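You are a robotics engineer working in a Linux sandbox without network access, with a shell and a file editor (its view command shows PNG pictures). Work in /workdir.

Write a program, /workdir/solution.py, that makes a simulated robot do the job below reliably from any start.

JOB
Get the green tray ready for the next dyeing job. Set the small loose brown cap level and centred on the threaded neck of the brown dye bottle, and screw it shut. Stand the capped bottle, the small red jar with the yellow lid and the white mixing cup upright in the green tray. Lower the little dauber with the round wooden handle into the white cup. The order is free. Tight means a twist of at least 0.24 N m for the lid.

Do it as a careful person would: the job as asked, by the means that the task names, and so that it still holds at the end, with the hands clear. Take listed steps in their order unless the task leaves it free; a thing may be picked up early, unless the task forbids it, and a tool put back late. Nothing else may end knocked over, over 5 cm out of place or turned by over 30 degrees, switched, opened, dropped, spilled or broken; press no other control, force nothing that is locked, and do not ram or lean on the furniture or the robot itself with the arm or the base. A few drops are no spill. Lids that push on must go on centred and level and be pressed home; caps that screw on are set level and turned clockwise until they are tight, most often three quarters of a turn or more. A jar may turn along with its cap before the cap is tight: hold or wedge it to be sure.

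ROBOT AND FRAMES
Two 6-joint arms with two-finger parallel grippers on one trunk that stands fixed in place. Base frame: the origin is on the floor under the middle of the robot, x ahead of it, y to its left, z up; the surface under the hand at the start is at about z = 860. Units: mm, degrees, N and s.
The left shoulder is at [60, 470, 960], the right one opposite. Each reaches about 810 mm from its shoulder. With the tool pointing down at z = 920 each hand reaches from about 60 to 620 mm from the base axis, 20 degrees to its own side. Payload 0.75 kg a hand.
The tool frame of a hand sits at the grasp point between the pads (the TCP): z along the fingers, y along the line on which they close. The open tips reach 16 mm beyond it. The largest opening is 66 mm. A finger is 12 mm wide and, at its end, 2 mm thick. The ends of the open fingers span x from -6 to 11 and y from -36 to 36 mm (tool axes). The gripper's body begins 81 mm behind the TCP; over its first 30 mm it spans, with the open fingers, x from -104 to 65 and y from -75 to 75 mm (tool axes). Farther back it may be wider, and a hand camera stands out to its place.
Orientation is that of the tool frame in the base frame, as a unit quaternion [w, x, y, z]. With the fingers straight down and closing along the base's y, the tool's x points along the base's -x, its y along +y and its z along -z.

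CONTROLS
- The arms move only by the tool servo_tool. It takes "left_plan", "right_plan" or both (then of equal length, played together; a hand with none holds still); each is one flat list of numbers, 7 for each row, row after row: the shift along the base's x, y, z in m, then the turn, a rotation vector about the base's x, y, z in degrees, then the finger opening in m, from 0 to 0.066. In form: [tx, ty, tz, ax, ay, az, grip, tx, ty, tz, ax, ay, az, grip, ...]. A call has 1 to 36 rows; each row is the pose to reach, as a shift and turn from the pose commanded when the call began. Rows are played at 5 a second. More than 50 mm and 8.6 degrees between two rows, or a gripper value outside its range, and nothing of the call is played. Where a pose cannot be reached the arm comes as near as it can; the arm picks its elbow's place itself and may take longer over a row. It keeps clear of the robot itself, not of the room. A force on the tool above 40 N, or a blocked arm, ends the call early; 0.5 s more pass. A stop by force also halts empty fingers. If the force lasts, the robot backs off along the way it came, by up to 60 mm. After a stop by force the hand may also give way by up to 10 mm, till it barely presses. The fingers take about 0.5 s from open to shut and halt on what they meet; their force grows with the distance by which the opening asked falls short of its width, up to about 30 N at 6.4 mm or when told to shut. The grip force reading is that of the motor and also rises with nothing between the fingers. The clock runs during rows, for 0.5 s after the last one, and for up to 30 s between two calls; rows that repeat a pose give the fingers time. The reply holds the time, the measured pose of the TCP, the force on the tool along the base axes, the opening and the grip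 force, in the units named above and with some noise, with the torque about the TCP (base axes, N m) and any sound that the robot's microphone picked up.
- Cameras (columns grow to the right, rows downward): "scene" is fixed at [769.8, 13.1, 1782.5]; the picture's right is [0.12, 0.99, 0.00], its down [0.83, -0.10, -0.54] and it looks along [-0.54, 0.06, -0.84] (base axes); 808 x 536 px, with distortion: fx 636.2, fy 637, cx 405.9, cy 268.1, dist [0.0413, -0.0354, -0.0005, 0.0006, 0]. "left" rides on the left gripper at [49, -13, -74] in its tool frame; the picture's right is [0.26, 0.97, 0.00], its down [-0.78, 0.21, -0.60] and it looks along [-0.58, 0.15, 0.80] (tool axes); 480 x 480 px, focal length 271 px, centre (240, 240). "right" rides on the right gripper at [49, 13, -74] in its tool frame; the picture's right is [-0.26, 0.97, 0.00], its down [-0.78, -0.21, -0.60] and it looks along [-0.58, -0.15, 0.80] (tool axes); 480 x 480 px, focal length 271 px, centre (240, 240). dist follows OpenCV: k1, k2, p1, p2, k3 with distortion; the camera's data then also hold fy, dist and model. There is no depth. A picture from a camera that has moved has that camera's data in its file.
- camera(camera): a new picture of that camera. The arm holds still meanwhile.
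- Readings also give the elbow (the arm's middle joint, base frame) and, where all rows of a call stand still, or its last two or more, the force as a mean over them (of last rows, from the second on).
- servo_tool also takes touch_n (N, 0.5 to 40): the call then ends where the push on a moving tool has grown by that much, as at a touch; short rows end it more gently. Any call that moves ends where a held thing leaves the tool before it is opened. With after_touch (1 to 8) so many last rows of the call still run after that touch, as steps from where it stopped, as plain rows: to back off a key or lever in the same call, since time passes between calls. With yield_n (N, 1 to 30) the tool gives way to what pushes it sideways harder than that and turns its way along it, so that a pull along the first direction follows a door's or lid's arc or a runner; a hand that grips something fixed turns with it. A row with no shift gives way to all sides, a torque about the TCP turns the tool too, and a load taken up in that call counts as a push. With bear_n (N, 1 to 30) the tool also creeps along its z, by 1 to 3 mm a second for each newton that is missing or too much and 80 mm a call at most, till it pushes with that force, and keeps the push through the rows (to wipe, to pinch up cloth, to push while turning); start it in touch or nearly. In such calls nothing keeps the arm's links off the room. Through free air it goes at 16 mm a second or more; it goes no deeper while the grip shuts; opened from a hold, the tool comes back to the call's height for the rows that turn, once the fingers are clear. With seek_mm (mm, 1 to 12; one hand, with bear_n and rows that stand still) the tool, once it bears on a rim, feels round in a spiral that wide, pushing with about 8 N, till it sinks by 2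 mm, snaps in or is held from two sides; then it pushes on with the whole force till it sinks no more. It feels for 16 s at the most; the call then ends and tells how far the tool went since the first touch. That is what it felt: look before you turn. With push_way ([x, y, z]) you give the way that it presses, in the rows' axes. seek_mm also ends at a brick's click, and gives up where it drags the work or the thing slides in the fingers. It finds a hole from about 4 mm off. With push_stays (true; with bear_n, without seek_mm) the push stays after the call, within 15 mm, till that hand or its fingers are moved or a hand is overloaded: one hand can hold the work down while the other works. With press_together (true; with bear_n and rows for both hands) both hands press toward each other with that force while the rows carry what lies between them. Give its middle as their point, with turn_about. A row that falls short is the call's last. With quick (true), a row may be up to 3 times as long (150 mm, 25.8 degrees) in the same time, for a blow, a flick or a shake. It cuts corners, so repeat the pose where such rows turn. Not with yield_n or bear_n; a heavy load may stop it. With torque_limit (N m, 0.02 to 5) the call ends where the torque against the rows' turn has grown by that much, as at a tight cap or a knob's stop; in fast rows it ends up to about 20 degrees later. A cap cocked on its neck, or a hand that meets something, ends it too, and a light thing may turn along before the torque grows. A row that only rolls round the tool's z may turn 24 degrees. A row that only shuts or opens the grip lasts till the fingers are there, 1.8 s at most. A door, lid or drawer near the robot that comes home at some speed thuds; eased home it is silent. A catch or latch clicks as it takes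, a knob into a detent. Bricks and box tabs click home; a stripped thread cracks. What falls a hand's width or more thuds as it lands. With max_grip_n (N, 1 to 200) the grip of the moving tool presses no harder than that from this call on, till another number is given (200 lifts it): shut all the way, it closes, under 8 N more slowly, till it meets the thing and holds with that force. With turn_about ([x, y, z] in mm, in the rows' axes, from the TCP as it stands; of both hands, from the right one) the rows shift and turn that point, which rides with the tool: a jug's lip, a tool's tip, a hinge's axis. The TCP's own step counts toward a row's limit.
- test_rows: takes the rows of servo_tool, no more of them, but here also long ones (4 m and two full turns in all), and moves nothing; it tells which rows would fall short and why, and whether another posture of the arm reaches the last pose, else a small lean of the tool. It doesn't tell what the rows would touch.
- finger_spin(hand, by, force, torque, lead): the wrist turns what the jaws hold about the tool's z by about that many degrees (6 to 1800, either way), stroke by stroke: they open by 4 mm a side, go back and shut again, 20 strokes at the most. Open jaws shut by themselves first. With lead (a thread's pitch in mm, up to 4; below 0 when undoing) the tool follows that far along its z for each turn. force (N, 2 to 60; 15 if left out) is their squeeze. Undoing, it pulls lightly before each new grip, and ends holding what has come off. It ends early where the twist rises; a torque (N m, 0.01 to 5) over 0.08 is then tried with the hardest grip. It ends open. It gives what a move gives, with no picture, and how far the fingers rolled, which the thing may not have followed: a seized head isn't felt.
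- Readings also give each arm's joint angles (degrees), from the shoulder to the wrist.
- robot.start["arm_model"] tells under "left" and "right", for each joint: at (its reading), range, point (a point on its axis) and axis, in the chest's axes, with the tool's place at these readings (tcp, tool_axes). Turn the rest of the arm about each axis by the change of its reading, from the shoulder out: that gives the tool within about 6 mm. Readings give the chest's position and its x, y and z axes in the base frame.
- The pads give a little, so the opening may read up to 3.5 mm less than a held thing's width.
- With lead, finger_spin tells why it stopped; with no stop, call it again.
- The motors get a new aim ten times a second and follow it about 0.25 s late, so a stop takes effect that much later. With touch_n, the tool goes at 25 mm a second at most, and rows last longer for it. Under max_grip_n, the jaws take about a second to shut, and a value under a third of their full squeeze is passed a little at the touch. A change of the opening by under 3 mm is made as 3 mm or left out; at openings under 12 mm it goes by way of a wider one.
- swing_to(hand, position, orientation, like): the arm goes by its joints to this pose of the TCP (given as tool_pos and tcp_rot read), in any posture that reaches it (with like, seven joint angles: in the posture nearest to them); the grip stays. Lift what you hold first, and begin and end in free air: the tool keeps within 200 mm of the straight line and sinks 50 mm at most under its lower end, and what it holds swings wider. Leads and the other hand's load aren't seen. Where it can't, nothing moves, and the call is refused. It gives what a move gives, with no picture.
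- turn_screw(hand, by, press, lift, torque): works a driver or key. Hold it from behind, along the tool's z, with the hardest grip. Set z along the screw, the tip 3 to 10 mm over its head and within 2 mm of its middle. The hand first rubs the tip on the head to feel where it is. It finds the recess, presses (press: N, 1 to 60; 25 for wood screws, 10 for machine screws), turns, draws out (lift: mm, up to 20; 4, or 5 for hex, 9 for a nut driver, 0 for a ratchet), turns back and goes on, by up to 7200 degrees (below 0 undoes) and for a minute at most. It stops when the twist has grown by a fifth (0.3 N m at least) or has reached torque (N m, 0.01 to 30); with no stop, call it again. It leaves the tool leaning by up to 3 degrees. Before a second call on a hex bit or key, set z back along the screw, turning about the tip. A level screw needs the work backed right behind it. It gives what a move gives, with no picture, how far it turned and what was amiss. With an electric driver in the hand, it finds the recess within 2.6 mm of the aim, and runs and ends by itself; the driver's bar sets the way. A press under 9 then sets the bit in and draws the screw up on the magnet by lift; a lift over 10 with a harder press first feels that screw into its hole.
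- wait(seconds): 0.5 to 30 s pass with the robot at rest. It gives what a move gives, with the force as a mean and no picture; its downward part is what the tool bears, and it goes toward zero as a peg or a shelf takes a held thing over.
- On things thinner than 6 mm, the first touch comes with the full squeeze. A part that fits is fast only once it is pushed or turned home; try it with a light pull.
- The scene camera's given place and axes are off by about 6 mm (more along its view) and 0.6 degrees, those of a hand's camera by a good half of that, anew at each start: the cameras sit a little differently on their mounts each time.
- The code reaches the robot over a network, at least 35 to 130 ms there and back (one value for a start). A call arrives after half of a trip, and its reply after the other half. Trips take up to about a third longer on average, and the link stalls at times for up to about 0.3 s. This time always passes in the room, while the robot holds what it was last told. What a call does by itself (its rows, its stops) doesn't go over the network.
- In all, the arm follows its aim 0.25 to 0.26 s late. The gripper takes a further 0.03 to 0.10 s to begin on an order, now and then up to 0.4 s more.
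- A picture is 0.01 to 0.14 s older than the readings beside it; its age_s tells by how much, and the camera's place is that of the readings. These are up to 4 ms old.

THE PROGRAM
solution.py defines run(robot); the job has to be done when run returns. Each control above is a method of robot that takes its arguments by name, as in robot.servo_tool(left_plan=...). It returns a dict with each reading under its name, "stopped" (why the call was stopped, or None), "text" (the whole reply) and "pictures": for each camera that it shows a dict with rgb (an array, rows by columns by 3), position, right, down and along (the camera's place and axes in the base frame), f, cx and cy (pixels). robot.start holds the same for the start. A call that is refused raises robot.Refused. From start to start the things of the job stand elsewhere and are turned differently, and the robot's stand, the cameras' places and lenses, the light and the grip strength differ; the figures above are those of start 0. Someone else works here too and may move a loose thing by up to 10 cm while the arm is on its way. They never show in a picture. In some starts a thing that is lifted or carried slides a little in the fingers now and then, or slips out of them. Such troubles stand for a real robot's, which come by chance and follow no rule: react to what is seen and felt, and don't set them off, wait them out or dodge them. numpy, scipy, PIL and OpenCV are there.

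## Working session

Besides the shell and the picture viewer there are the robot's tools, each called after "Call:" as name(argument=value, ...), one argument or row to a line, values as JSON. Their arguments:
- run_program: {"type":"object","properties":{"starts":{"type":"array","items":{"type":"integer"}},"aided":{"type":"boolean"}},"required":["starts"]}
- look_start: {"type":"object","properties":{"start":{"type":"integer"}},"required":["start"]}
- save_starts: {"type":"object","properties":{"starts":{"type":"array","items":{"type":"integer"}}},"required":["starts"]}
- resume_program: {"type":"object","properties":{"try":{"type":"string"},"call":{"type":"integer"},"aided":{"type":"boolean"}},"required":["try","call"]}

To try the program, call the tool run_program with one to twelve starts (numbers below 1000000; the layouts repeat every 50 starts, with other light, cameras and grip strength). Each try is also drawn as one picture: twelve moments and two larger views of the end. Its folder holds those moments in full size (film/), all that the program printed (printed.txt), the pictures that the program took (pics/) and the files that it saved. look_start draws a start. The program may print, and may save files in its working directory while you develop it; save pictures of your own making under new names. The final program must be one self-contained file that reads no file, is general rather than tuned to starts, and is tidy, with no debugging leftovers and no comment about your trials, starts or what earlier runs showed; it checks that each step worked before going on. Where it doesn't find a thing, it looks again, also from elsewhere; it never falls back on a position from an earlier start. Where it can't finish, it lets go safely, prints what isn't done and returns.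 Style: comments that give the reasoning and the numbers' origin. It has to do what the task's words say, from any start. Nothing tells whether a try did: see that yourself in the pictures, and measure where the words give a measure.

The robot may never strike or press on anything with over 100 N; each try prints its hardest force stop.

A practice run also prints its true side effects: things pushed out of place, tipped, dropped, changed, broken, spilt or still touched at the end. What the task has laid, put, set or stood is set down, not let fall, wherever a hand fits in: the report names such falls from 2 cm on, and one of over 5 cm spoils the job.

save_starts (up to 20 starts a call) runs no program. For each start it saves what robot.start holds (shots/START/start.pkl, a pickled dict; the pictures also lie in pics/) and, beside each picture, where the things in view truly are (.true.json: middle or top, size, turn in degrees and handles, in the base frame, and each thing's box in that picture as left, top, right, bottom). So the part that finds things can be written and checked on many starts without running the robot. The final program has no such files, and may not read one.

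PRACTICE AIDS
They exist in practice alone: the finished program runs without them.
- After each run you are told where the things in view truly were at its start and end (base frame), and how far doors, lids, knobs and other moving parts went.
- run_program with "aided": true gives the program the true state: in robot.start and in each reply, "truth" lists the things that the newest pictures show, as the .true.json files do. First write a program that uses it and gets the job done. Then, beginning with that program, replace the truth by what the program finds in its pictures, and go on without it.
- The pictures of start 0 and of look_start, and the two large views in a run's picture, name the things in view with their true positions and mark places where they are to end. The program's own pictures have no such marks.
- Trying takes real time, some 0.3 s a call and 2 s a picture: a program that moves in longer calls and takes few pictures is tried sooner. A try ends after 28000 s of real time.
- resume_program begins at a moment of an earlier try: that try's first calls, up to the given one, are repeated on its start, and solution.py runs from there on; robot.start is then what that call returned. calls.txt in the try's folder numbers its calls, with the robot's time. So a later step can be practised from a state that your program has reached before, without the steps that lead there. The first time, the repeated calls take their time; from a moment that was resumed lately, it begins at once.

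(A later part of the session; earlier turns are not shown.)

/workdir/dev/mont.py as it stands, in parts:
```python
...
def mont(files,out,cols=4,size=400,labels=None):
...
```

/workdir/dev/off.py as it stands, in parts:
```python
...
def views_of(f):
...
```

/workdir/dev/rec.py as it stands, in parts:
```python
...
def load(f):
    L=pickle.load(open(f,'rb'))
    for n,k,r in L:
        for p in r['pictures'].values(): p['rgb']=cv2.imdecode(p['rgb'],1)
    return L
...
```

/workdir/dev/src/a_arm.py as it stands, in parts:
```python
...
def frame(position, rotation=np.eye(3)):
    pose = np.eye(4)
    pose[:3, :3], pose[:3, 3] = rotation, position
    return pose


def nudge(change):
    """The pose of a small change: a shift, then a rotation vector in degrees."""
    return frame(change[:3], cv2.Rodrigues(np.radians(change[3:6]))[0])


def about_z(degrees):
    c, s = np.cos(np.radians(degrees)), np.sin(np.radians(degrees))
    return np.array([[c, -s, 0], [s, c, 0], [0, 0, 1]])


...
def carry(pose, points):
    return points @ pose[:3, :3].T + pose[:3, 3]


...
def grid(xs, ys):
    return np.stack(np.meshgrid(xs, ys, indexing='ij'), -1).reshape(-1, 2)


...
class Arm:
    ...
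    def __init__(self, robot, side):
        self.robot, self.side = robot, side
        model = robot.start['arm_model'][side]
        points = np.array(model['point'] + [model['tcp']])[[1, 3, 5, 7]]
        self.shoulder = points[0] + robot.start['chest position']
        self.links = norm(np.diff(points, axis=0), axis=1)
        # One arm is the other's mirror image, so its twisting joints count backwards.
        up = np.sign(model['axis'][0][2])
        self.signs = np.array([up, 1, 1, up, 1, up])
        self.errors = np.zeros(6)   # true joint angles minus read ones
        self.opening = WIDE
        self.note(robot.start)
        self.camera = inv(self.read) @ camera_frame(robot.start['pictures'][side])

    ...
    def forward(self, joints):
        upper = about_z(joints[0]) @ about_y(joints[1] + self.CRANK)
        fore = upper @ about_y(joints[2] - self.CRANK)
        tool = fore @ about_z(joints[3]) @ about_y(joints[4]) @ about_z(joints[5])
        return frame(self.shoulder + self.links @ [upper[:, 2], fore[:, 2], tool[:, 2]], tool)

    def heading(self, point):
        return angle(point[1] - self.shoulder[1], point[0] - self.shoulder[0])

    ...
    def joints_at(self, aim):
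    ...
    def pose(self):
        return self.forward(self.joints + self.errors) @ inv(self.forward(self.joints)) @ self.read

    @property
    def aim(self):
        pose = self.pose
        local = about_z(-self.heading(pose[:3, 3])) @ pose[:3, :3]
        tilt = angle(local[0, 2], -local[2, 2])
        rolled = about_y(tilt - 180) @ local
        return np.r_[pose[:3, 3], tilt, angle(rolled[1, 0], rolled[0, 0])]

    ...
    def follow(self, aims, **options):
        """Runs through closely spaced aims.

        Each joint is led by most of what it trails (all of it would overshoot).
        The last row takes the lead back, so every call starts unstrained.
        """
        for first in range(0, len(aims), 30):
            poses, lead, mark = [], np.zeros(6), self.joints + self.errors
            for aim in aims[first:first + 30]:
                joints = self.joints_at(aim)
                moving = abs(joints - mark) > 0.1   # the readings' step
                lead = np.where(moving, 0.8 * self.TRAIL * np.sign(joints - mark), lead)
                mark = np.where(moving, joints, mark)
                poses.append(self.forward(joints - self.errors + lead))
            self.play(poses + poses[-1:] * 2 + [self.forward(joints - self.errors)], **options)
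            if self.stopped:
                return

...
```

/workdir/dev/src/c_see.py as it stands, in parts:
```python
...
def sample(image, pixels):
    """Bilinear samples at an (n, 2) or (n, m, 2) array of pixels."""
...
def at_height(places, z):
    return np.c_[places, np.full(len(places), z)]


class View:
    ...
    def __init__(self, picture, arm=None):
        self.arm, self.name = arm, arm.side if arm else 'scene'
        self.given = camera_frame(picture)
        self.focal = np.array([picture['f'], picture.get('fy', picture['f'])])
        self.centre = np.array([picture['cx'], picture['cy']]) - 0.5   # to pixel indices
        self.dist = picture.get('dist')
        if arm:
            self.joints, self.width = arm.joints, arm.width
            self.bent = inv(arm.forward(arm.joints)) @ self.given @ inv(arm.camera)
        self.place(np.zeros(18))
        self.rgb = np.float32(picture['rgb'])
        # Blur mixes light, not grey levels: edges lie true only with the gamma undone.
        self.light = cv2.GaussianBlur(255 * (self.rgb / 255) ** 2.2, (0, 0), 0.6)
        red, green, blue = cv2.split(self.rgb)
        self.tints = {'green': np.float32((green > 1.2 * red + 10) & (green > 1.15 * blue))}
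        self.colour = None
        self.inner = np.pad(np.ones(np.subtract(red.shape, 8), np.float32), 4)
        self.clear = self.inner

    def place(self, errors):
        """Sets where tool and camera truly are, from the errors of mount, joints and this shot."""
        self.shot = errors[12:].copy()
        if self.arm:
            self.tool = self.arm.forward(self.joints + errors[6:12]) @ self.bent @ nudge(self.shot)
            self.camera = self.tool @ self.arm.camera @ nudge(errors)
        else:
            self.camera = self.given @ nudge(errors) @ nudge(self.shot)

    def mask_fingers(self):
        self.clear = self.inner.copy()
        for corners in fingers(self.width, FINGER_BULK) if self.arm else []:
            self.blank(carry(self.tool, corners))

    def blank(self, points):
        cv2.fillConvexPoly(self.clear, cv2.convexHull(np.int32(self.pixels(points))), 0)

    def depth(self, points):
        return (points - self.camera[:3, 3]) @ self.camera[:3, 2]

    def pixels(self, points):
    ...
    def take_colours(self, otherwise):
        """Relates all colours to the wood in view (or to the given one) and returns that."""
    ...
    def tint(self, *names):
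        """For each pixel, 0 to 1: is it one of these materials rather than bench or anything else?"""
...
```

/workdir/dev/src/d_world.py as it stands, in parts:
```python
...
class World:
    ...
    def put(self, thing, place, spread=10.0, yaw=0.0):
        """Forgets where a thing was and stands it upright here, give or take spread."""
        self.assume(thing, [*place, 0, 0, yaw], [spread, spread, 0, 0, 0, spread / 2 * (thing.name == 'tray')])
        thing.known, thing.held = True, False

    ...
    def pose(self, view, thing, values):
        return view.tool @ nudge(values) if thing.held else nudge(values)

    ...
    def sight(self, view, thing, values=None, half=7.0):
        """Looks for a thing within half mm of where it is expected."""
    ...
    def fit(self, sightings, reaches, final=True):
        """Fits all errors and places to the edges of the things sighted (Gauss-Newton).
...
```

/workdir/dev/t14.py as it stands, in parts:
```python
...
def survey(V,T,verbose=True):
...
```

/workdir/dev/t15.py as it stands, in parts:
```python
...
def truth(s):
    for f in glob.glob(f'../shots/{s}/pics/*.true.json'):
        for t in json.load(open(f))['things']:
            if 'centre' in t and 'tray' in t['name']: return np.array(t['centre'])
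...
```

```bash
cd /workdir && cat dev/src/d_world.py dev/t14.py solution.py dev/rec.py dev/off.py dev/mont.py
```

```text
from c_see import *
from collections import namedtuple
# ------------------------------------------------------ the model of the room

# A thing seen in a view: shift from where it was expected, score, share of it in the clear.
Sighting = namedtuple('Sighting', 'view thing shift score share')


class Thing:
    def __init__(self, name, slot):
        self.name, self.slot, self.parts = name, slot, SHAPES.get(name)
        self.known = False      # its place on the bench is known
        self.held = False       # its place counts in the tool's frame

    @property
    def corners(self):
        return np.vstack([corners for corners, _ in self.parts])


class World:
    """What is known of the cameras' errors and the things' places, with its uncertainty."""

    # One standard deviation of each error. Mounts: task sheet. Joints, and what
    # differs from one shot to the next: measured with the hand cameras.
    HAND = [3.5] * 3 + [0.4] * 3 + [1.0, 0.6, 0.6, 3.0, 1.5, 4.0]
    SCENE = [7, 7, 12] + [0.7] * 3 + [0.01] * 6
    SHOT = np.array([0.6] * 3 + [0.08] * 3)

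    def __init__(self):
        self.slots = {name: np.arange(12) + 12 * k for k, name in enumerate(('left', 'right', 'scene'))}
        names = [*SHAPES, 'left fingers', 'right fingers']
        things = [Thing(name, np.arange(6) + 36 + 6 * k) for k, name in enumerate(names)]
        self.things = {thing.name: thing for thing in things[:-2]}
        self.fingers = dict(zip(('left', 'right'), things[-2:]))
        for thing in self.fingers.values():
            thing.held = True
        spread = np.r_[self.HAND, self.HAND, self.SCENE, np.full(6 * len(things), 0.25)]
        self.state, self.covariance = np.zeros(len(spread)), np.diag(spread ** 2)
        self.prior = self.state.copy()   # the state before the pictures now being fitted

    def place(self, thing):
        """The middle of its foot."""
        return self.state[thing.slot[:3]]

    def put(self, thing, place, spread=10.0, yaw=0.0):
        """Forgets where a thing was and stands it upright here, give or take spread."""
        self.assume(thing, [*place, 0, 0, yaw], [spread, spread, 0, 0, 0, spread / 2 * (thing.name == 'tray')])
        thing.known, thing.held = True, False

    def assume(self, thing, values, spread):
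        self.state[thing.slot] = self.prior[thing.slot] = values
        self.covariance[thing.slot] = self.covariance[:, thing.slot] = 0
        self.covariance[thing.slot, thing.slot] = np.maximum(spread, 0.01) ** 2

    def pose(self, view, thing, values):
        return view.tool @ nudge(values) if thing.held else nudge(values)

    def screens(self, view, thing, place):
        """Outlines of the other things that stand between the camera and this place."""
        hulls = []
        for other in self.things.values():
            there = self.place(other)
            if other is thing or not other.known or other.name == 'tray' or view.depth(there) < 30:
                continue
            nearer = norm((there - view.camera[:3, 3])[:2]) < norm((place - view.camera[:3, 3])[:2])
            if thing.name == 'tray' or nearer and norm((there - place)[:2]) > 25:
                hulls.append(view.hull(other.corners + there))
        return hulls

    def sight(self, view, thing, values=None, half=7.0):
        """Looks for a thing within half mm of where it is expected."""
        values = self.state[thing.slot] if values is None else values
        pose = nudge(values)
        unseen = Sighting(view, thing, np.zeros(6), 0.0, 0.0)
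        if view.depth(carry(pose, thing.corners)).min() < 30:
            return unseen
        points, normals, _ = view.outline(thing.parts, pose)
        shown = view.outside(points, self.screens(view, thing, values[:3]))
        shown &= sample(view.clear, view.pixels(points)) > 0.9
        if shown.mean() < 0.4:
            return unseen
        pixel = norm(values[:3] - view.camera[:3, 3]) / view.focal[0]   # in mm
        shifts = at_height(square(half, max(0.8 * pixel, half / 12)), 0)
        edges = view.edge_score(points[shown], normals[shown], shifts)
        colours = view.colour_score(thing.parts, pose, shifts)[0]
        scores = np.sqrt(np.maximum(edges, 0) * np.maximum(colours, 0))
        best = np.argmax(scores)
        self.last = edges[best], colours[best]
        return Sighting(view, thing, np.r_[shifts[best], 0, 0, 0], scores[best], shown.mean())

    def floor(self, place):
        """The height things stand at here: the tray's floor is 3 mm thick."""
        tray = self.things['tray']
        inside = tray.known and np.all(abs(carry(inv(nudge(self.state[tray.slot])), np.r_[place[:2], BENCH]))[:2] < [57, 122])
        return BENCH + 3 * inside

    def search(self, views, thing, middle, half):
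        """Candidate places within half (x, y) of the middle, best first, with their scores.

        Colour alone picks a few places on a coarse grid; edges then decide.
        """
        is_tray = thing.name == 'tray'
        step, yaws = (14, np.arange(-90, 90, 10)) if is_tray else (6, [0])
        tile = at_height(square(7 * step, step), 0)
        counts = np.ceil(np.array(half) / (15 * step) - 0.5).astype(int)
        places, scores = [], []
        for centre in middle[:2] + 15 * step * grid(*[np.arange(-n, n + 1) for n in counts]):
            near = [view for view in views if view.depth(np.r_[centre, BENCH + 130]) > 20
                    and np.all(abs(view.pixels(np.r_[centre, BENCH + 30]) - view.centre) < view.centre + 150)]
            for yaw in yaws if near else []:
                pose = nudge([*centre, BENCH, 0, 0, yaw])
                score, share = np.transpose([view.colour_score(thing.parts, pose, tile) for view in near], (1, 0, 2))
                places.append(tile @ np.eye(3, 6) + [*centre, BENCH, 0, 0, yaw])
                scores.append(np.sum(score * share ** 2, 0) / (np.sum(share ** 2, 0) + 0.5))
        if not places:
            return []
        places, scores, found = np.vstack(places), np.concatenate(scores), []
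        for _ in range(5):
            values = places[np.argmax(scores)].copy()
            scores[norm(places[:, :2] - values[:2], axis=1) < 25] = -1
            values[2] = BENCH if is_tray else self.floor(values)
            sightings = [self.sight(view, thing, values, 10) for view in views]
            score, share = np.transpose([(s.score, s.share) for s in sightings])
            values += np.average([s.shift for s in sightings], 0, score * share + 1e-9)
            found.append((score @ share / max(share.sum(), 0.7), values))
        return sorted(found, key=lambda candidate: -candidate[0])

    def match(self, view, thing, values, reach):
        """Pairs outline points, in the thing's own frame, with edges in the picture."""
        pose = self.pose(view, thing, values)
        if thing.parts:
            points, normals, _ = view.outline(thing.parts, pose)
            wanted, mask = view.outside(points, self.screens(view, thing, pose[:3, 3])), view.clear
        else:
            points, normals = map(np.vstack, zip(*[view.hull(carry(pose, corners))
                                                   for corners in fingers(view.width, FINGER_END)]))
            wanted, mask = carry(inv(pose), points)[:, 2] > -19, view.inner
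        found, good = view.edges(view.pixels(points), normals, reach, thing.name == 'tray')
        good &= wanted & (sample(mask, found) > 0.9)
        return carry(inv(pose), points[good]), normals[good], found[good]

    def fit(self, sightings, reaches, final=True):
        """Fits all errors and places to the edges of the things sighted (Gauss-Newton).

        Edges are sought within each reach (pixels) in turn. Unless final, the
        same pictures may be fitted again with more sightings.
        """
        views = list(dict.fromkeys(sighting.view for sighting in sightings))
        size = len(self.state)
        slots = {view: np.r_[self.slots[view.name], size + 6 * k + np.arange(6)] for k, view in enumerate(views)}
        start = np.r_[self.prior, np.zeros(6 * len(views))]
        state = np.concatenate([self.state] + [view.shot for view in views])
        known = np.diag(np.r_[np.zeros(size), np.tile(self.SHOT ** -2, len(views))])
        known[:size, :size] = inv(self.covariance)
        for turn, reach in enumerate(reaches):
            matches = []
            for view, thing, shift, *_ in sightings:
                view.place(state[slots[view]])
                matches.append((view, thing, *self.match(view, thing, state[thing.slot] + shift * (turn == 0), reach)))
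            for step in range(3):
                normal, pull = known.copy(), known @ (start - state)
                for view, thing, points, normals, found in matches:
                    def miss(values):
                        view.place(values[:18])
                        pixels = view.pixels(carry(self.pose(view, thing, values[18:]), points))
                        return np.sum((pixels - found) * normals, 1)
                    used = np.r_[slots[view], thing.slot]
                    now = miss(state[used])
                    slopes = np.array([miss(state[used] + change) - now for change in 0.01 * np.eye(24)]) / 0.01
                    # Stray edges lose their weight, except while the shifts are still being taken up.
                    stray = 0.3 * reach * (10 if turn == step == 0 else 1)
                    weight = 1 / (1 + (now / stray) ** 2) / (0.75 * reach) ** 2
                    normal[np.ix_(used, used)] += slopes * weight @ slopes.T
                    pull[used] -= slopes * weight @ now
                state += np.linalg.solve(normal, pull)
        self.state = state[:size]
        if final:
            self.prior, self.covariance = self.state.copy(), inv(normal)[:size, :size]
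        for view in views:
            view.place(state[slots[view]])
        self.matches = matches
from off import *
np.set_printoptions(precision=2)
N=('jar','cup','bottle','dauber','cap'); ST={}
def survey(V,T,verbose=True):
    W=World(); tray=W.things['tray']; t0=time.time()
    S=[v for v in V if v.name=='scene' or v.tool[2,3]>1060]
    c=W.search(S[:1],tray,np.array([430,0]),(200,450)) if S[0].take_colours(np.array([180,145,115])) is not None else 0
    W.put(tray,c[0][1][:3],20,c[0][1][5]); t1=time.time()
    sg=[]
    for v in S:
        v.mask_fingers(); v.take_colours(np.array([180,145,115])); sh=at_height(square(60,5),0)
        s,share=v.colour_score(tray.parts,nudge(W.state[tray.slot]),sh)
        P,n,_=v.outline(tray.parts,nudge(W.state[tray.slot])); u=v.pixels(P+sh[:,None]); s=(sample(v.tint('green'),u-5*n)-sample(v.tint('green'),u+5*n)).mean(1)
        if s.max()>.15: sg.append(Sighting(v,tray,np.r_[sh[s.argmax()],0,0,0],1,1))
    W.fit(sg,(12,6,3),False)
    sg=[s._replace(shift=np.zeros(6)) for s in sg]+[Sighting(v,W.fingers[v.name],np.zeros(6),1,1) for v in S if v.arm]
    W.fit(sg,(10,6,3,2),False); t2=time.time()
    for v in S: v.mask_fingers()
    out=''
    for n in N:
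        c=W.search(S,W.things[n],np.array([430,0]),(260,560)); W.put(W.things[n],c[0][1][:3]); 
        out+=' %s %.2f/%.2f e%.0f'%(n,c[0][0],c[1][0],norm(c[0][1][:2]-T[n][:2]))
    t3=time.time()
    sg+=[s for n in N for v in S for s in[W.sight(v,W.things[n])] if s.score>.3]
    W.fit(sg,(3,2,1.5)); t4=time.time()
    if verbose: print(out,'t',np.diff([t0,t1,t2,t3,t4]).round(1),'\n   err',np.concatenate([W.place(W.things[n])[:2]-T[n][:2] for n in('tray',)+N]).round(1),'yaw %.2f'%W.state[tray.slot[5]])
    return W,S
if __name__=='__main__':
  for f in sorted(glob.glob('../runs/011_*/log.pkl')):
    arms,V,T=views_of(f); print(f.split('/')[2],end=''); W,S=survey(V,T)
    for v in V:
        if v not in S: v.place(np.r_[W.state[W.slots[v.name]],np.zeros(6)]); v.mask_fingers(); v.take_colours(np.array([180,145,115]))
        for n in N:
            if '69' in f and n=='dauber': continue
            s=W.sight(v,W.things[n])
            if s.share>0: ST.setdefault(n,[]).append((s.score,s.share,*W.last,f.split('/')[2][9:],V.index(v)))
  for n in N:
    L=sorted(ST[n]); print(n,len(L),np.percentile([x[0] for x in L],[5,25,50,90]),*['(%.2f sh%.2f e%.2f c%.2f %s/%d)'%x for x in L[:5]])
import sys; sys.path.insert(0,'/workdir/dev'); sys.path.insert(0,'/workdir/dev/src')
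from a_arm import *
from rec import *
def viewpoint(arm,target,height,tilt,roll):
    for tilt in range(tilt,66,5):
        aim=np.r_[(target[:2]+arm.shoulder[:2])/2,height,tilt,roll]
        for _ in range(8):
            pose=arm.pose_at(aim); cam=pose@arm.camera; ray=cam[:3,:3]@[0,-0.35,1]
            hit=cam[:3,3]+ray*(target[2]-cam[2,3])/min(ray[2],-0.2); aim[:2]+=0.5*(target[:2]-hit[:2])
        if arm.reaches(aim) and aim[0]<620: return aim
def run(robot):
    robot=Rec(robot); arms=[Arm(robot,s) for s in('left','right')]
    park=lambda a:a.move(np.r_[a.shoulder[:2]+[240,0],1120,0,0])
    T=truth(robot.start)
    try:
        for a in arms: park(a)
        T.update(truth(robot.camera(camera='scene'))); tray=T['tray']
        for a in arms:
            s=np.sign(a.shoulder[1])
            for tg,h,tilt,roll in ((tray+[-60,250*s,0],1180,0,0),(tray+[-60,0,0],1180,0,0),(tray,1130,0,80),(tray,1080,20,0),(tray,1130,0,-80)):
                aim=viewpoint(a,tg,h,tilt,roll); print(a.side,aim if aim is None else aim.round())
                if aim is None: continue
                a.move(aim); print('  miss',(a.aim-aim).round(1)); T.update(truth(robot.camera(camera=a.side)))
            for n,z,w in (('cap',18,45),('dauber',62,40),('cup',62,25),('jar',38,66),('bottle',78,66)):
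                if n not in T: continue
                for tilt in (0,15,30,45):
                    g=np.r_[T[n][:2],860+z,tilt,0]; g[:3]+=25*UP-70*a.pose_at(g)[:3,2]; g[2]=max(g[2],1000)
                    if a.reaches(g):
                        hi=g.copy(); hi[2]=1070; hi[3]+=15; cur=a.aim; cur[2]=max(cur[2],1070); cur[3]+=15; a.opening=w
                        a.move(cur,hi,g); print(n,g.round(),(a.aim-g).round(1)); robot.camera(camera=a.side); break
            cur=a.aim; cur[2]=1080; cur[3]+=15; a.opening=66; a.move(cur); park(a)
    finally: robot.save()
import pickle,cv2,numpy as np
class Rec:
    """records calls and replies for offline replay"""
    def __init__(s,robot): s.r=robot; s.start=robot.start; s.Refused=robot.Refused; s.log=[('start',{},robot.start)]; s.last=robot.start
    def __getattr__(s,n):
        def f(**k):
            r=getattr(s.r,n)(**k); s.log.append((n,k,r)); s.last=r; return r
        return f
    def save(s):
        out=[]
        for n,k,r in s.log:
            r=dict(r); r['pictures']={c:{**p,'rgb':cv2.imencode('.png',p['rgb'])[1]} for c,p in (r.get('pictures') or {}).items()}; out.append((n,k,r))
        pickle.dump(out,open('log.pkl','wb'))
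def load(f):
    L=pickle.load(open(f,'rb'))
    for n,k,r in L:
        for p in r['pictures'].values(): p['rgb']=cv2.imdecode(p['rgb'],1)
    return L
NAMES={'leather dye bottle':'bottle','finished work tray':'tray','shoe cream jar':'jar','mixing cup':'cup','polish dauber':'dauber','lid':'cap'}
def truth(r):
    t=r.get('truth') or []
    if isinstance(t,dict): t=t.get('things',[])
    return {NAMES[x['name']]:np.array(x['centre'],float) for x in t if x['name'] in NAMES and 'centre' in x}
import sys; sys.path.insert(0,'/workdir/dev/src'); sys.path.insert(0,'/workdir/dev')
import os; os.environ['OPENBLAS_NUM_THREADS']='1'
from d_world import *
from rec import *
from mont import mont
import glob,time
np.set_printoptions(precision=1,suppress=True,linewidth=200,sign=' ',floatmode='fixed')
class R: pass
def views_of(f):
    L=load(f); r=R(); r.start=L[0][2]; arms={s:Arm(r,s) for s in('left','right')}; V=[]; T={}
    for n,k,rep in L:
        t=truth(rep)
        if 'cap' in t and t['cap'][2]>880: t.pop('cap')
        for x in rep.get('truth') or []:
            if x['name']=='lid' and x['centre'][2]<880: t['cap']=np.array(x['centre'],float)
        for a,b in t.items(): T.setdefault(a,b)
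        if n=='servo_tool':
            for a in arms.values(): a.note(rep)
        elif n=='camera':
            v=View(rep['pictures'][k['camera']],arms.get(k['camera'])); v.truth={**T,**t}; V.append(v)
    return arms,V,T
def draw(W,v):
    im=np.uint8(v.rgb).copy()
    for view,thing,p,n,f in W.matches:
        if view is v:
            for u in f: cv2.circle(im,tuple(int(round(x)) for x in u),1,(255,0,255),-1)
            for u in v.pixels(carry(W.pose(v,thing,W.state[thing.slot]),p)): im[np.clip(int(round(u[1])),0,479),np.clip(int(round(u[0])),0,im.shape[1]-1)]=(0,255,255)
    return im
import sys,glob
from PIL import Image, ImageDraw
def mont(files,out,cols=4,size=400,labels=None):
    ims=[Image.open(f).convert('RGB') if isinstance(f,str) else Image.fromarray(f) for f in files]
    rows=(len(ims)+cols-1)//cols
    h=max(int(size*i.size[1]/i.size[0]) for i in ims)
    W=Image.new('RGB',(cols*size,rows*h))
    for k,i in enumerate(ims):
        i=i.resize((size,int(size*i.size[1]/i.size[0])),Image.LANCZOS)
        t=labels[k] if labels else (files[k].split('/')[-1][:-4] if isinstance(files[k],str) else str(k))
        d=ImageDraw.Draw(i); d.rectangle([0,0,6*len(t)+4,12],fill=(0,0,0)); d.text((2,0),t,fill=(255,255,0))
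        W.paste(i,((k%cols)*size,(k//cols)*h))
    W.save(out)
if __name__=='__main__':
    mont(sys.argv[3:],'/workdir/dev/v.png',int(sys.argv[1]),int(sys.argv[2]))
```

```bash
cd /workdir && cat dev/t15.py; ls runs runs/011_start1; ls runs/011_start1/pics | head -50; cat runs/011_start1/calls.txt | head -40
```

```text
from t4 import *
import json,glob
def truth(s):
    for f in glob.glob(f'../shots/{s}/pics/*.true.json'):
        for t in json.load(open(f))['things']:
            if 'centre' in t and 'tray' in t['name']: return np.array(t['centre'])
for s in D:
    for x in D[s]: x[3].p=truth(s)+(x[3].p-truth(s))/1.006
def fit(d,terms,A_):
    A=[];b=[]
    for e in d:
        M=[e['J']*[1,.6,.6,3,1.5,4],np.kron(np.eye(2),e['R'])*[3.5,3.5,3.5,.4,.4,.4]]
        p,R,pts,ax=A_.fk(e['q'])
        if 'base' in terms: M.append(np.eye(6)[:,:3]*3)
        if 'btilt' in terms: M.append(np.array([np.r_[np.cross(a,p-pts[0])*np.pi/180,a] for a in np.eye(3)[:2]]).T*.5)
        if 'tau' in terms: M.append((e['J']*e['tau'])[:,[1,2,4]]*.5)
        if 'mv' in terms: M.append(e['J']*e['mv']*.2)
        if 'len' in terms: M.append(np.array([np.r_[v/np.linalg.norm(v),0,0,0] for v in(pts[2]-pts[1],pts[4]-pts[2])]).T*2)
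        if 'sc' in terms: M.append(e['J']*(e['q']-np.mean([k['q'] for k in d],0))/57.3*.5)
        A.append(np.hstack(M)*W[:,None]); b.append(e['x']*W)
    A=np.vstack(A);b=np.concatenate(b); w=np.ones(len(b))
    for _ in range(5):
        x=np.linalg.solve(A.T*w@A+0.4*np.eye(A.shape[1]),A.T*w@b); r=b-A@x; w=1/(1+(r/1.5)**2)
    return x,r.reshape(-1,6)/W
for terms in ([],['base'],['btilt'],['tau'],['mv'],['len'],['sc'],['base','btilt'],['base','btilt','tau','mv','len','sc']):
    X=[];Rr=[]
    for s in D:
        for h in ('left','right'):
            x,r=fit(data(s,h),terms,Arm(pickle.load(open(f'../shots/{s}/start.pkl','rb'))['arm_model'][h])); X.append(x); Rr.append(r)
    X=np.array(X); print(terms,'mad',1.48*np.median(abs(np.vstack(Rr)),0),'\n    mean',X.mean(0)[12:] if terms else X.mean(0),'\n    sd  ',X.std(0)[12:] if terms else X.std(0))
runs:
002_start0
003_start0
003_start2
003_start3
003_start7
004_start0
004_start1
005_start7
006_start7
007_start7
008_start7
009_start11
010_start11
010_start2
011_start1
011_start4
011_start5
011_start66
011_start67
011_start69
011_start8
011_start9

runs/011_start1:
calls.txt
film
film.png
log.pkl
pics
printed.txt
solution.py
000_left.json
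000_left.png
000_right.json
000_right.png
000_scene.json
000_scene.png
003_scene.json
003_scene.png
005_left.json
005_left.png
008_left.json
008_left.png
010_left.json
010_left.png
013_left.json
013_left.png
015_left.json
015_left.png
018_left.json
018_left.png
020_left.json
020_left.png
023_left.json
023_left.png
025_left.json
025_left.png
031_right.json
031_right.png
033_right.json
033_right.png
036_right.json
036_right.png
038_right.json
038_right.png
041_right.json
041_right.png
044_right.json
044_right.png
047_right.json
047_right.png
049_right.json
049_right.png
052_right.json
052_right.png
1 1.6 s servo_tool
2 4.3 s servo_tool
3 4.4 s camera
4 8.1 s servo_tool
5 8.2 s camera
6 10.3 s servo_tool
7 10.4 s camera
8 14.9 s servo_tool
9 15.0 s camera
10 19.4 s servo_tool
11 19.4 s camera
12 24.0 s servo_tool
13 24.0 s camera
14 29.8 s servo_tool
15 29.8 s camera
16 33.2 s servo_tool
17 33.2 s camera
18 38.6 s servo_tool
19 38.6 s camera
20 43.0 s servo_tool
21 43.0 s camera
22 44.8 s servo_tool
23 48.7 s servo_tool
24 50.7 s servo_tool
25 50.7 s camera
26 53.7 s servo_tool
27 53.7 s camera
28 58.3 s servo_tool
29 58.4 s camera
30 62.9 s servo_tool
31 63.0 s camera
32 67.5 s servo_tool
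33 67.6 s camera
34 73.5 s servo_tool
35 73.6 s camera
36 80.1 s servo_tool
37 80.2 s camera
38 84.5 s servo_tool
39 84.6 s camera
40 90.7 s servo_tool
```

View /workdir/start0/pics/000_scene.png

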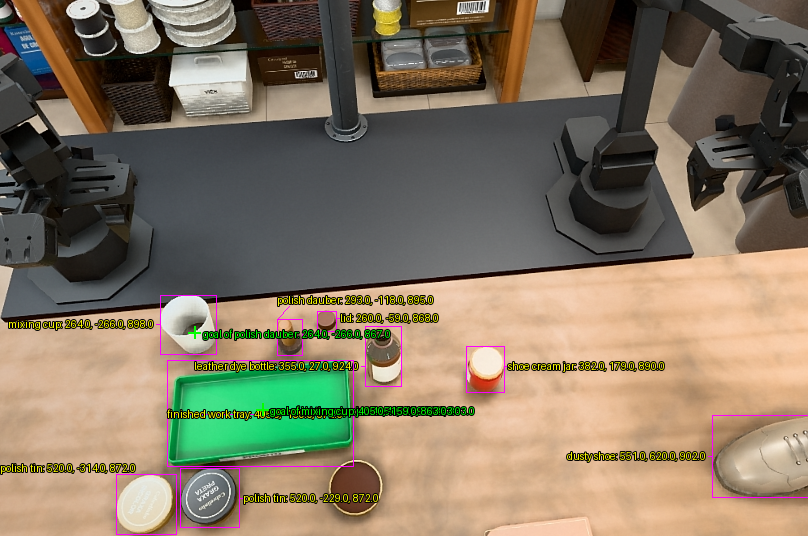

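```bash
cd /workdir/dev && python3 - <<'E'
import re
p='src/a_arm.py'; s=open(p).read()
s=s.replace("""        self.errors = np.zeros(6)   # true joint angles minus read ones
""","""        self.errors = np.zeros(12)   # true minus read: six joint angles, then the pose of the arm's foot
""")
s=s.replace("""    def heading(self, point):""","""    def stand(self, errors):
        \"\"\"From the arm's own idea of the room to the true room.\"\"\"
        return frame(self.shoulder) @ nudge(errors[6:]) @ frame(-self.shoulder)

    def truly(self, joints, read, errors):
        \"\"\"Where the tool is when it is read at this pose, given the arm's errors.\"\"\"
        return self.stand(errors) @ self.forward(joints + errors[:6]) @ inv(self.forward(joints)) @ read

    def heading(self, point):""")
s=s.replace("""        return self.forward(self.joints + self.errors) @ inv(self.forward(self.joints)) @ self.read
""","""        return self.truly(self.joints, self.read, self.errors)
""")
s=s.replace("""        pose = self.pose
        local = about_z(-self.heading(pose[:3, 3])) @ pose[:3, :3]
""","""        own = inv(self.stand(self.errors)) @ self.pose
        local = about_z(-self.heading(own[:3, 3])) @ own[:3, :3]
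""")
s=s.replace("return np.r_[pose[:3, 3], tilt, angle","return np.r_[self.pose[:3, 3], tilt, angle")
s=s.replace("""        for first in range(0, len(aims), 30):
            poses, lead, mark = [], np.zeros(6), self.joints + self.errors
            for aim in aims[first:first + 30]:
                joints = self.joints_at(aim)
""","""        own = inv(self.stand(self.errors))
        for first in range(0, len(aims), 30):
            poses, lead, mark = [], np.zeros(6), self.joints
            for aim in aims[first:first + 30]:
                joints = self.joints_at(np.r_[carry(own, aim[:3]), aim[3:]]) - self.errors[:6]
""")
s=s.replace("self.forward(joints - self.errors + lead)","self.forward(joints + lead)").replace("[self.forward(joints - self.errors)]","[self.forward(joints)]")
open(p,'w').write(s)
p='src/c_see.py'; s=open(p).read()
s=s.replace("""            self.bent = inv(arm.forward(arm.joints)) @ self.given @ inv(arm.camera)
        self.place(np.zeros(18))""","""            self.read = self.given @ inv(arm.camera)
        self.place(np.zeros(24))""")
s=s.replace("from the errors of mount, joints and this shot.","from the errors of mount (6), arm (12) and this shot (6).")
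s=s.replace("errors[12:].copy()","errors[18:].copy()").replace("self.arm.forward(self.joints + errors[6:12]) @ self.bent @ nudge(self.shot)","self.arm.truly(self.joints, self.read, errors[6:18]) @ nudge(self.shot)")
open(p,'w').write(s)
p='src/d_world.py'; s=open(p).read()
s=s.replace("[1.0, 0.6, 0.6, 3.0, 1.5, 4.0]","[1.0, 0.6, 0.6, 3.0, 1.5, 4.0] + [3.0] * 3 + [0.3] * 3").replace("[0.01] * 6","[0.01] * 12")
s=s.replace("np.arange(12) + 12 * k","np.arange(18) + 18 * k").replace("np.arange(6) + 36 + 6 * k","np.arange(6) + 54 + 6 * k")
s=s.replace("values[:18]","values[:24]").replace("values[18:]","values[24:]").replace("np.eye(24)","np.eye(30)")
open(p,'w').write(s)
E
cat > t16.py <<'E'
from t14 import *
for f in sorted(glob.glob('../runs/011_*/log.pkl')):
    arms,V,T=views_of(f); print(f.split('/')[2],end=''); W,S=survey(V,T)
    print('   shots',np.std([v.shot for v in S],0)); out=[]
    st,cov=W.state.copy(),W.covariance.copy()
    for v in V:
        if v in S: continue
        W.state[:]=W.prior[:]=st; W.covariance[:]=cov
        v.place(np.r_[W.state[W.slots[v.name]],np.zeros(6)]); v.mask_fingers(); v.take_colours(np.array([180,145,115]))
        n=min(N,key=lambda n:norm(W.place(W.things[n])[:2]-(v.tool[:3,3]+70*v.tool[:3,2])[:2])); th=W.things[n]; p0=W.place(th)
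        s=W.sight(v,th)
        if s.score<.28: out.append('%s%s LOST %.2f'%(v.name[0],n,s.score)); continue
        W.put(th,p0,5); W.fit([s],(3,2,1.5)); out.append('%s%s %.1f %.1f'%(v.name[0],n,*(W.place(th)-p0)[:2]))
    print('   ',' | '.join(out))
E
python3 t16.py; python3 - <<'E'
import sys; sys.path.insert(0,'/workdir/dev')
from off import *
L=load('/workdir/runs/011_start69/log.pkl'); last=None
for i,(n,k,r) in enumerate(L):
    t=truth(r)
    if 'dauber' in t:
        if last is not None and norm(t['dauber']-last)>2:
            for j in range(i-4,i+1): print(j,L[j][0],L[j][2].get('left_tool_pos'),L[j][2].get('right_tool_pos'),truth(L[j][2]).get('dauber'))
        last=t['dauber']
E
```

```text
011_start1 jar 0.55/0.29 e4 cup 0.61/0.30 e0 bottle 0.45/0.21 e4 dauber 0.51/0.16 e2 cap 0.57/0.22 e3 t [ 0.40  1.70  7.10  1.70] 
   err [ 1.90 -1.80  5.20 -3.50  0.60  0.10  4.90 -1.40  2.90 -0.40  3.50 -0.90] yaw -0.46
   shots [ 0.25  0.19  0.16  0.02  0.03  0.02]
    lcap 0.1 -1.1 | ldauber 0.0 -1.3 | ljar -0.1 -0.3 | lbottle 0.1 -0.3 | rcup LOST 0.00 | rdauber 0.6 1.5 | rcup 0.7 0.4 | rbottle -0.3 0.3
011_start4 jar 0.50/0.30 e2 cup 0.61/0.29 e1 bottle 0.45/0.23 e2 dauber 0.51/0.17 e1 cap 0.58/0.19 e1 t [ 0.40  1.70  7.30  2.50] 
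   err [ 0.50 -1.60  2.10 -2.60  0.80 -0.80  2.00 -1.80  1.40 -0.90  1.80 -1.60] yaw -0.20
   shots [ 0.19  0.17  0.16  0.02  0.02  0.02]
    lcap 0.3 0.2 | ldauber 0.0 -0.0 | ljar 0.5 -0.1 | lbottle 0.1 0.1 | rcup LOST 0.00 | rdauber 0.2 0.4 | rcup 0.8 0.5 | rjar 0.1 1.2 | rbottle 0.4 1.3
011_start5 jar 0.47/0.29 e1 cup 0.63/0.37 e3 bottle 0.47/0.19 e2 dauber 0.52/0.12 e3 cap 0.58/0.18 e3 t [ 0.40  1.70  6.80  2.00] 
   err [ 1.90 -3.00  2.00 -4.00  2.00 -2.70  2.00 -3.50  2.00 -3.30  2.20 -3.40] yaw 0.06
   shots [ 0.18  0.13  0.19  0.01  0.01  0.01]
    lcap 0.2 -0.1 | ldauber -0.1 -0.1 | lcup 0.0 -1.2 | ljar 0.1 0.4 | lbottle 0.2 -0.3 | rdauber -0.1 0.6 | rcup -0.3 0.0 | rbottle 0.4 1.9
011_start66 jar 0.53/0.26 e3 cup 0.61/0.38 e6 bottle 0.46/0.24 e3 dauber 0.49/0.12 e4 cap 0.59/0.19 e3 t [ 0.40  1.80  6.90  2.20] 
   err [-2.90 -2.40 -0.80 -3.30 -3.90 -1.80 -1.00 -2.20 -2.50 -1.50 -1.60 -1.80] yaw -0.28
   shots [ 0.18  0.24  0.15  0.02  0.02  0.02]
    lcap -0.4 -0.8 | ljar -0.8 -0.1 | lbottle -0.2 -0.2 | rcup LOST 0.00 | rdauber -0.1 -0.2 | rcup 0.4 0.2 | rjar -1.7 1.5 | rbottle -1.4 0.8
011_start67 jar 0.48/0.31 e5 cup 0.64/0.36 e4 bottle 0.46/0.17 e3 dauber 0.51/0.16 e3 cap 0.58/0.21 e3 t [ 0.40  1.60  7.00  2.20] 
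   err [-1.20 -3.00  0.10 -3.30 -1.20 -2.10 -0.50 -3.00 -0.60 -2.30 -0.30 -2.90] yaw -0.06
   shots [ 0.18  0.20  0.12  0.01  0.01  0.02]
    lcap -0.3 -0.2 | ldauber -0.5 -0.3 | lcup -0.8 -0.8 | ljar 0.1 -0.3 | lbottle 0.1 -0.1 | rdauber -0.5 0.5 | rcup -0.3 0.6
011_start69 jar 0.52/0.29 e3 cup 0.61/0.33 e4 bottle 0.44/0.24 e3 dauber 0.38/0.25 e4 cap 0.59/0.18 e3 t [ 0.40  1.60  6.60  1.90] 
   err [-3.10 -1.40 -2.10 -1.90 -3.10 -1.00 -2.10 -2.20 -2.70 -1.60 -2.30 -1.80] yaw -0.06
   shots [ 0.15  0.13  0.10  0.01  0.01  0.02]
    lcap -0.5 -0.2 | ldauber LOST 0.00 | ljar -0.4 -0.2 | lbottle -0.7 -0.2 | rcup LOST 0.00 | rdauber LOST 0.00 | rcup 0.4 0.2 | rjar -0.0 1.5 | rbottle -0.3 1.6
011_start8 jar 0.53/0.29 e8 cup 0.60/0.32 e4 bottle 0.46/0.19 e6 dauber 0.51/0.16 e5 cap 0.60/0.24 e5 t [ 0.40  1.70  6.40  2.10] 
   err [-3.20  3.90 -5.10  4.10 -2.00  2.80 -5.30  3.10 -2.90  2.40 -3.20  2.40] yaw 0.53
   shots [ 0.15  0.17  0.10  0.01  0.01  0.03]
    lcap -0.2 0.1 | ljar 0.2 -0.5 | lbottle 0.0 -0.1 | rcup LOST 0.00 | rdauber -0.3 -0.0 | rcup 0.2 -0.3 | rjar -0.5 0.6 | rbottle 0.3 0.7
011_start9 jar 0.41/0.30 e6 cup 0.59/0.36 e3 bottle 0.44/0.26 e5 dauber 0.52/0.13 e3 cap 0.58/0.19 e5 t [ 0.40  1.70  6.40  1.90] 
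   err [ 3.70 -2.40  5.60 -2.80  3.10 -1.40  4.90 -2.80  3.80 -1.50  4.60 -1.90] yaw -0.21
   shots [ 0.15  0.15  0.23  0.01  0.02  0.02]
    lcap -0.3 -0.6 | ljar -0.1 0.1 | lbottle -0.2 0.1 | rcup LOST 0.00 | rdauber -0.1 -0.7 | rcup 0.1 -0.5 | rjar -0.4 0.3 | rbottle -0.2 0.9
12 servo_tool [274.7, -72.1, 1132.4] [300.2, -470.3, 1119.4] [ 249.0 -169.0  895.0]
13 camera None None [ 249.0 -169.0  895.0]
14 servo_tool [247.6, -71.2, 998.5] [300.1, -470.3, 1119.5] [ 249.0 -169.0  895.0]
15 camera None None [ 249.0 -169.0  895.0]
16 servo_tool [238.6, -137.7, 1006.5] [300.1, -470.3, 1119.5] [ 281.0 -239.0  895.0]
13 camera None None [ 249.0 -169.0  895.0]
14 servo_tool [247.6, -71.2, 998.5] [300.1, -470.3, 1119.5] [ 249.0 -169.0  895.0]
15 camera None None [ 249.0 -169.0  895.0]
16 servo_tool [238.6, -137.7, 1006.5] [300.1, -470.3, 1119.5] [ 281.0 -239.0  895.0]
17 camera None None [ 286.0 -249.0  896.0]
14 servo_tool [247.6, -71.2, 998.5] [300.1, -470.3, 1119.5] [ 249.0 -169.0  895.0]
15 camera None None [ 249.0 -169.0  895.0]
16 servo_tool [238.6, -137.7, 1006.5] [300.1, -470.3, 1119.5] [ 281.0 -239.0  895.0]
17 camera None None [ 286.0 -249.0  896.0]
18 servo_tool [379.0, 178.3, 1006.1] [300.0, -470.2, 1119.6] [ 287.0 -253.0  895.0]
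```

```bash
cd /workdir/dev && cat > t17.py <<'E'
from t14 import *
ims=[];SV={}
for f in sorted(glob.glob('../runs/011_*/log.pkl')):
    arms,V,T=views_of(f); W,S=survey(V,T,False)
    xs,ys=np.arange(100,800,5),np.arange(-600,600,5)
    P=at_height(grid(xs,ys),BENCH).reshape(len(xs),len(ys),3)
    seen=wood=0
    for v in S:
        u=v.pixels(P); c=sample(v.clear,u)*(v.depth(P)>30)
        for t in W.things.values():
            if t.name!='tray': v.blank(t.corners+W.place(t))
        c=sample(v.clear,u)*(v.depth(P)>30)
        v.tint('white'); seen=seen+c; wood=wood+c*(sample(v.tints['bench'],u)>0.15)
    m=wood/(seen+.01); im=np.dstack([m*255,(m>.5)*255,(seen<.5)*255]).astype(np.uint8); ims.append(im)
mont(ims,'v.png',3,520)
E
python3 t17.py
```

```text
(no output)
```

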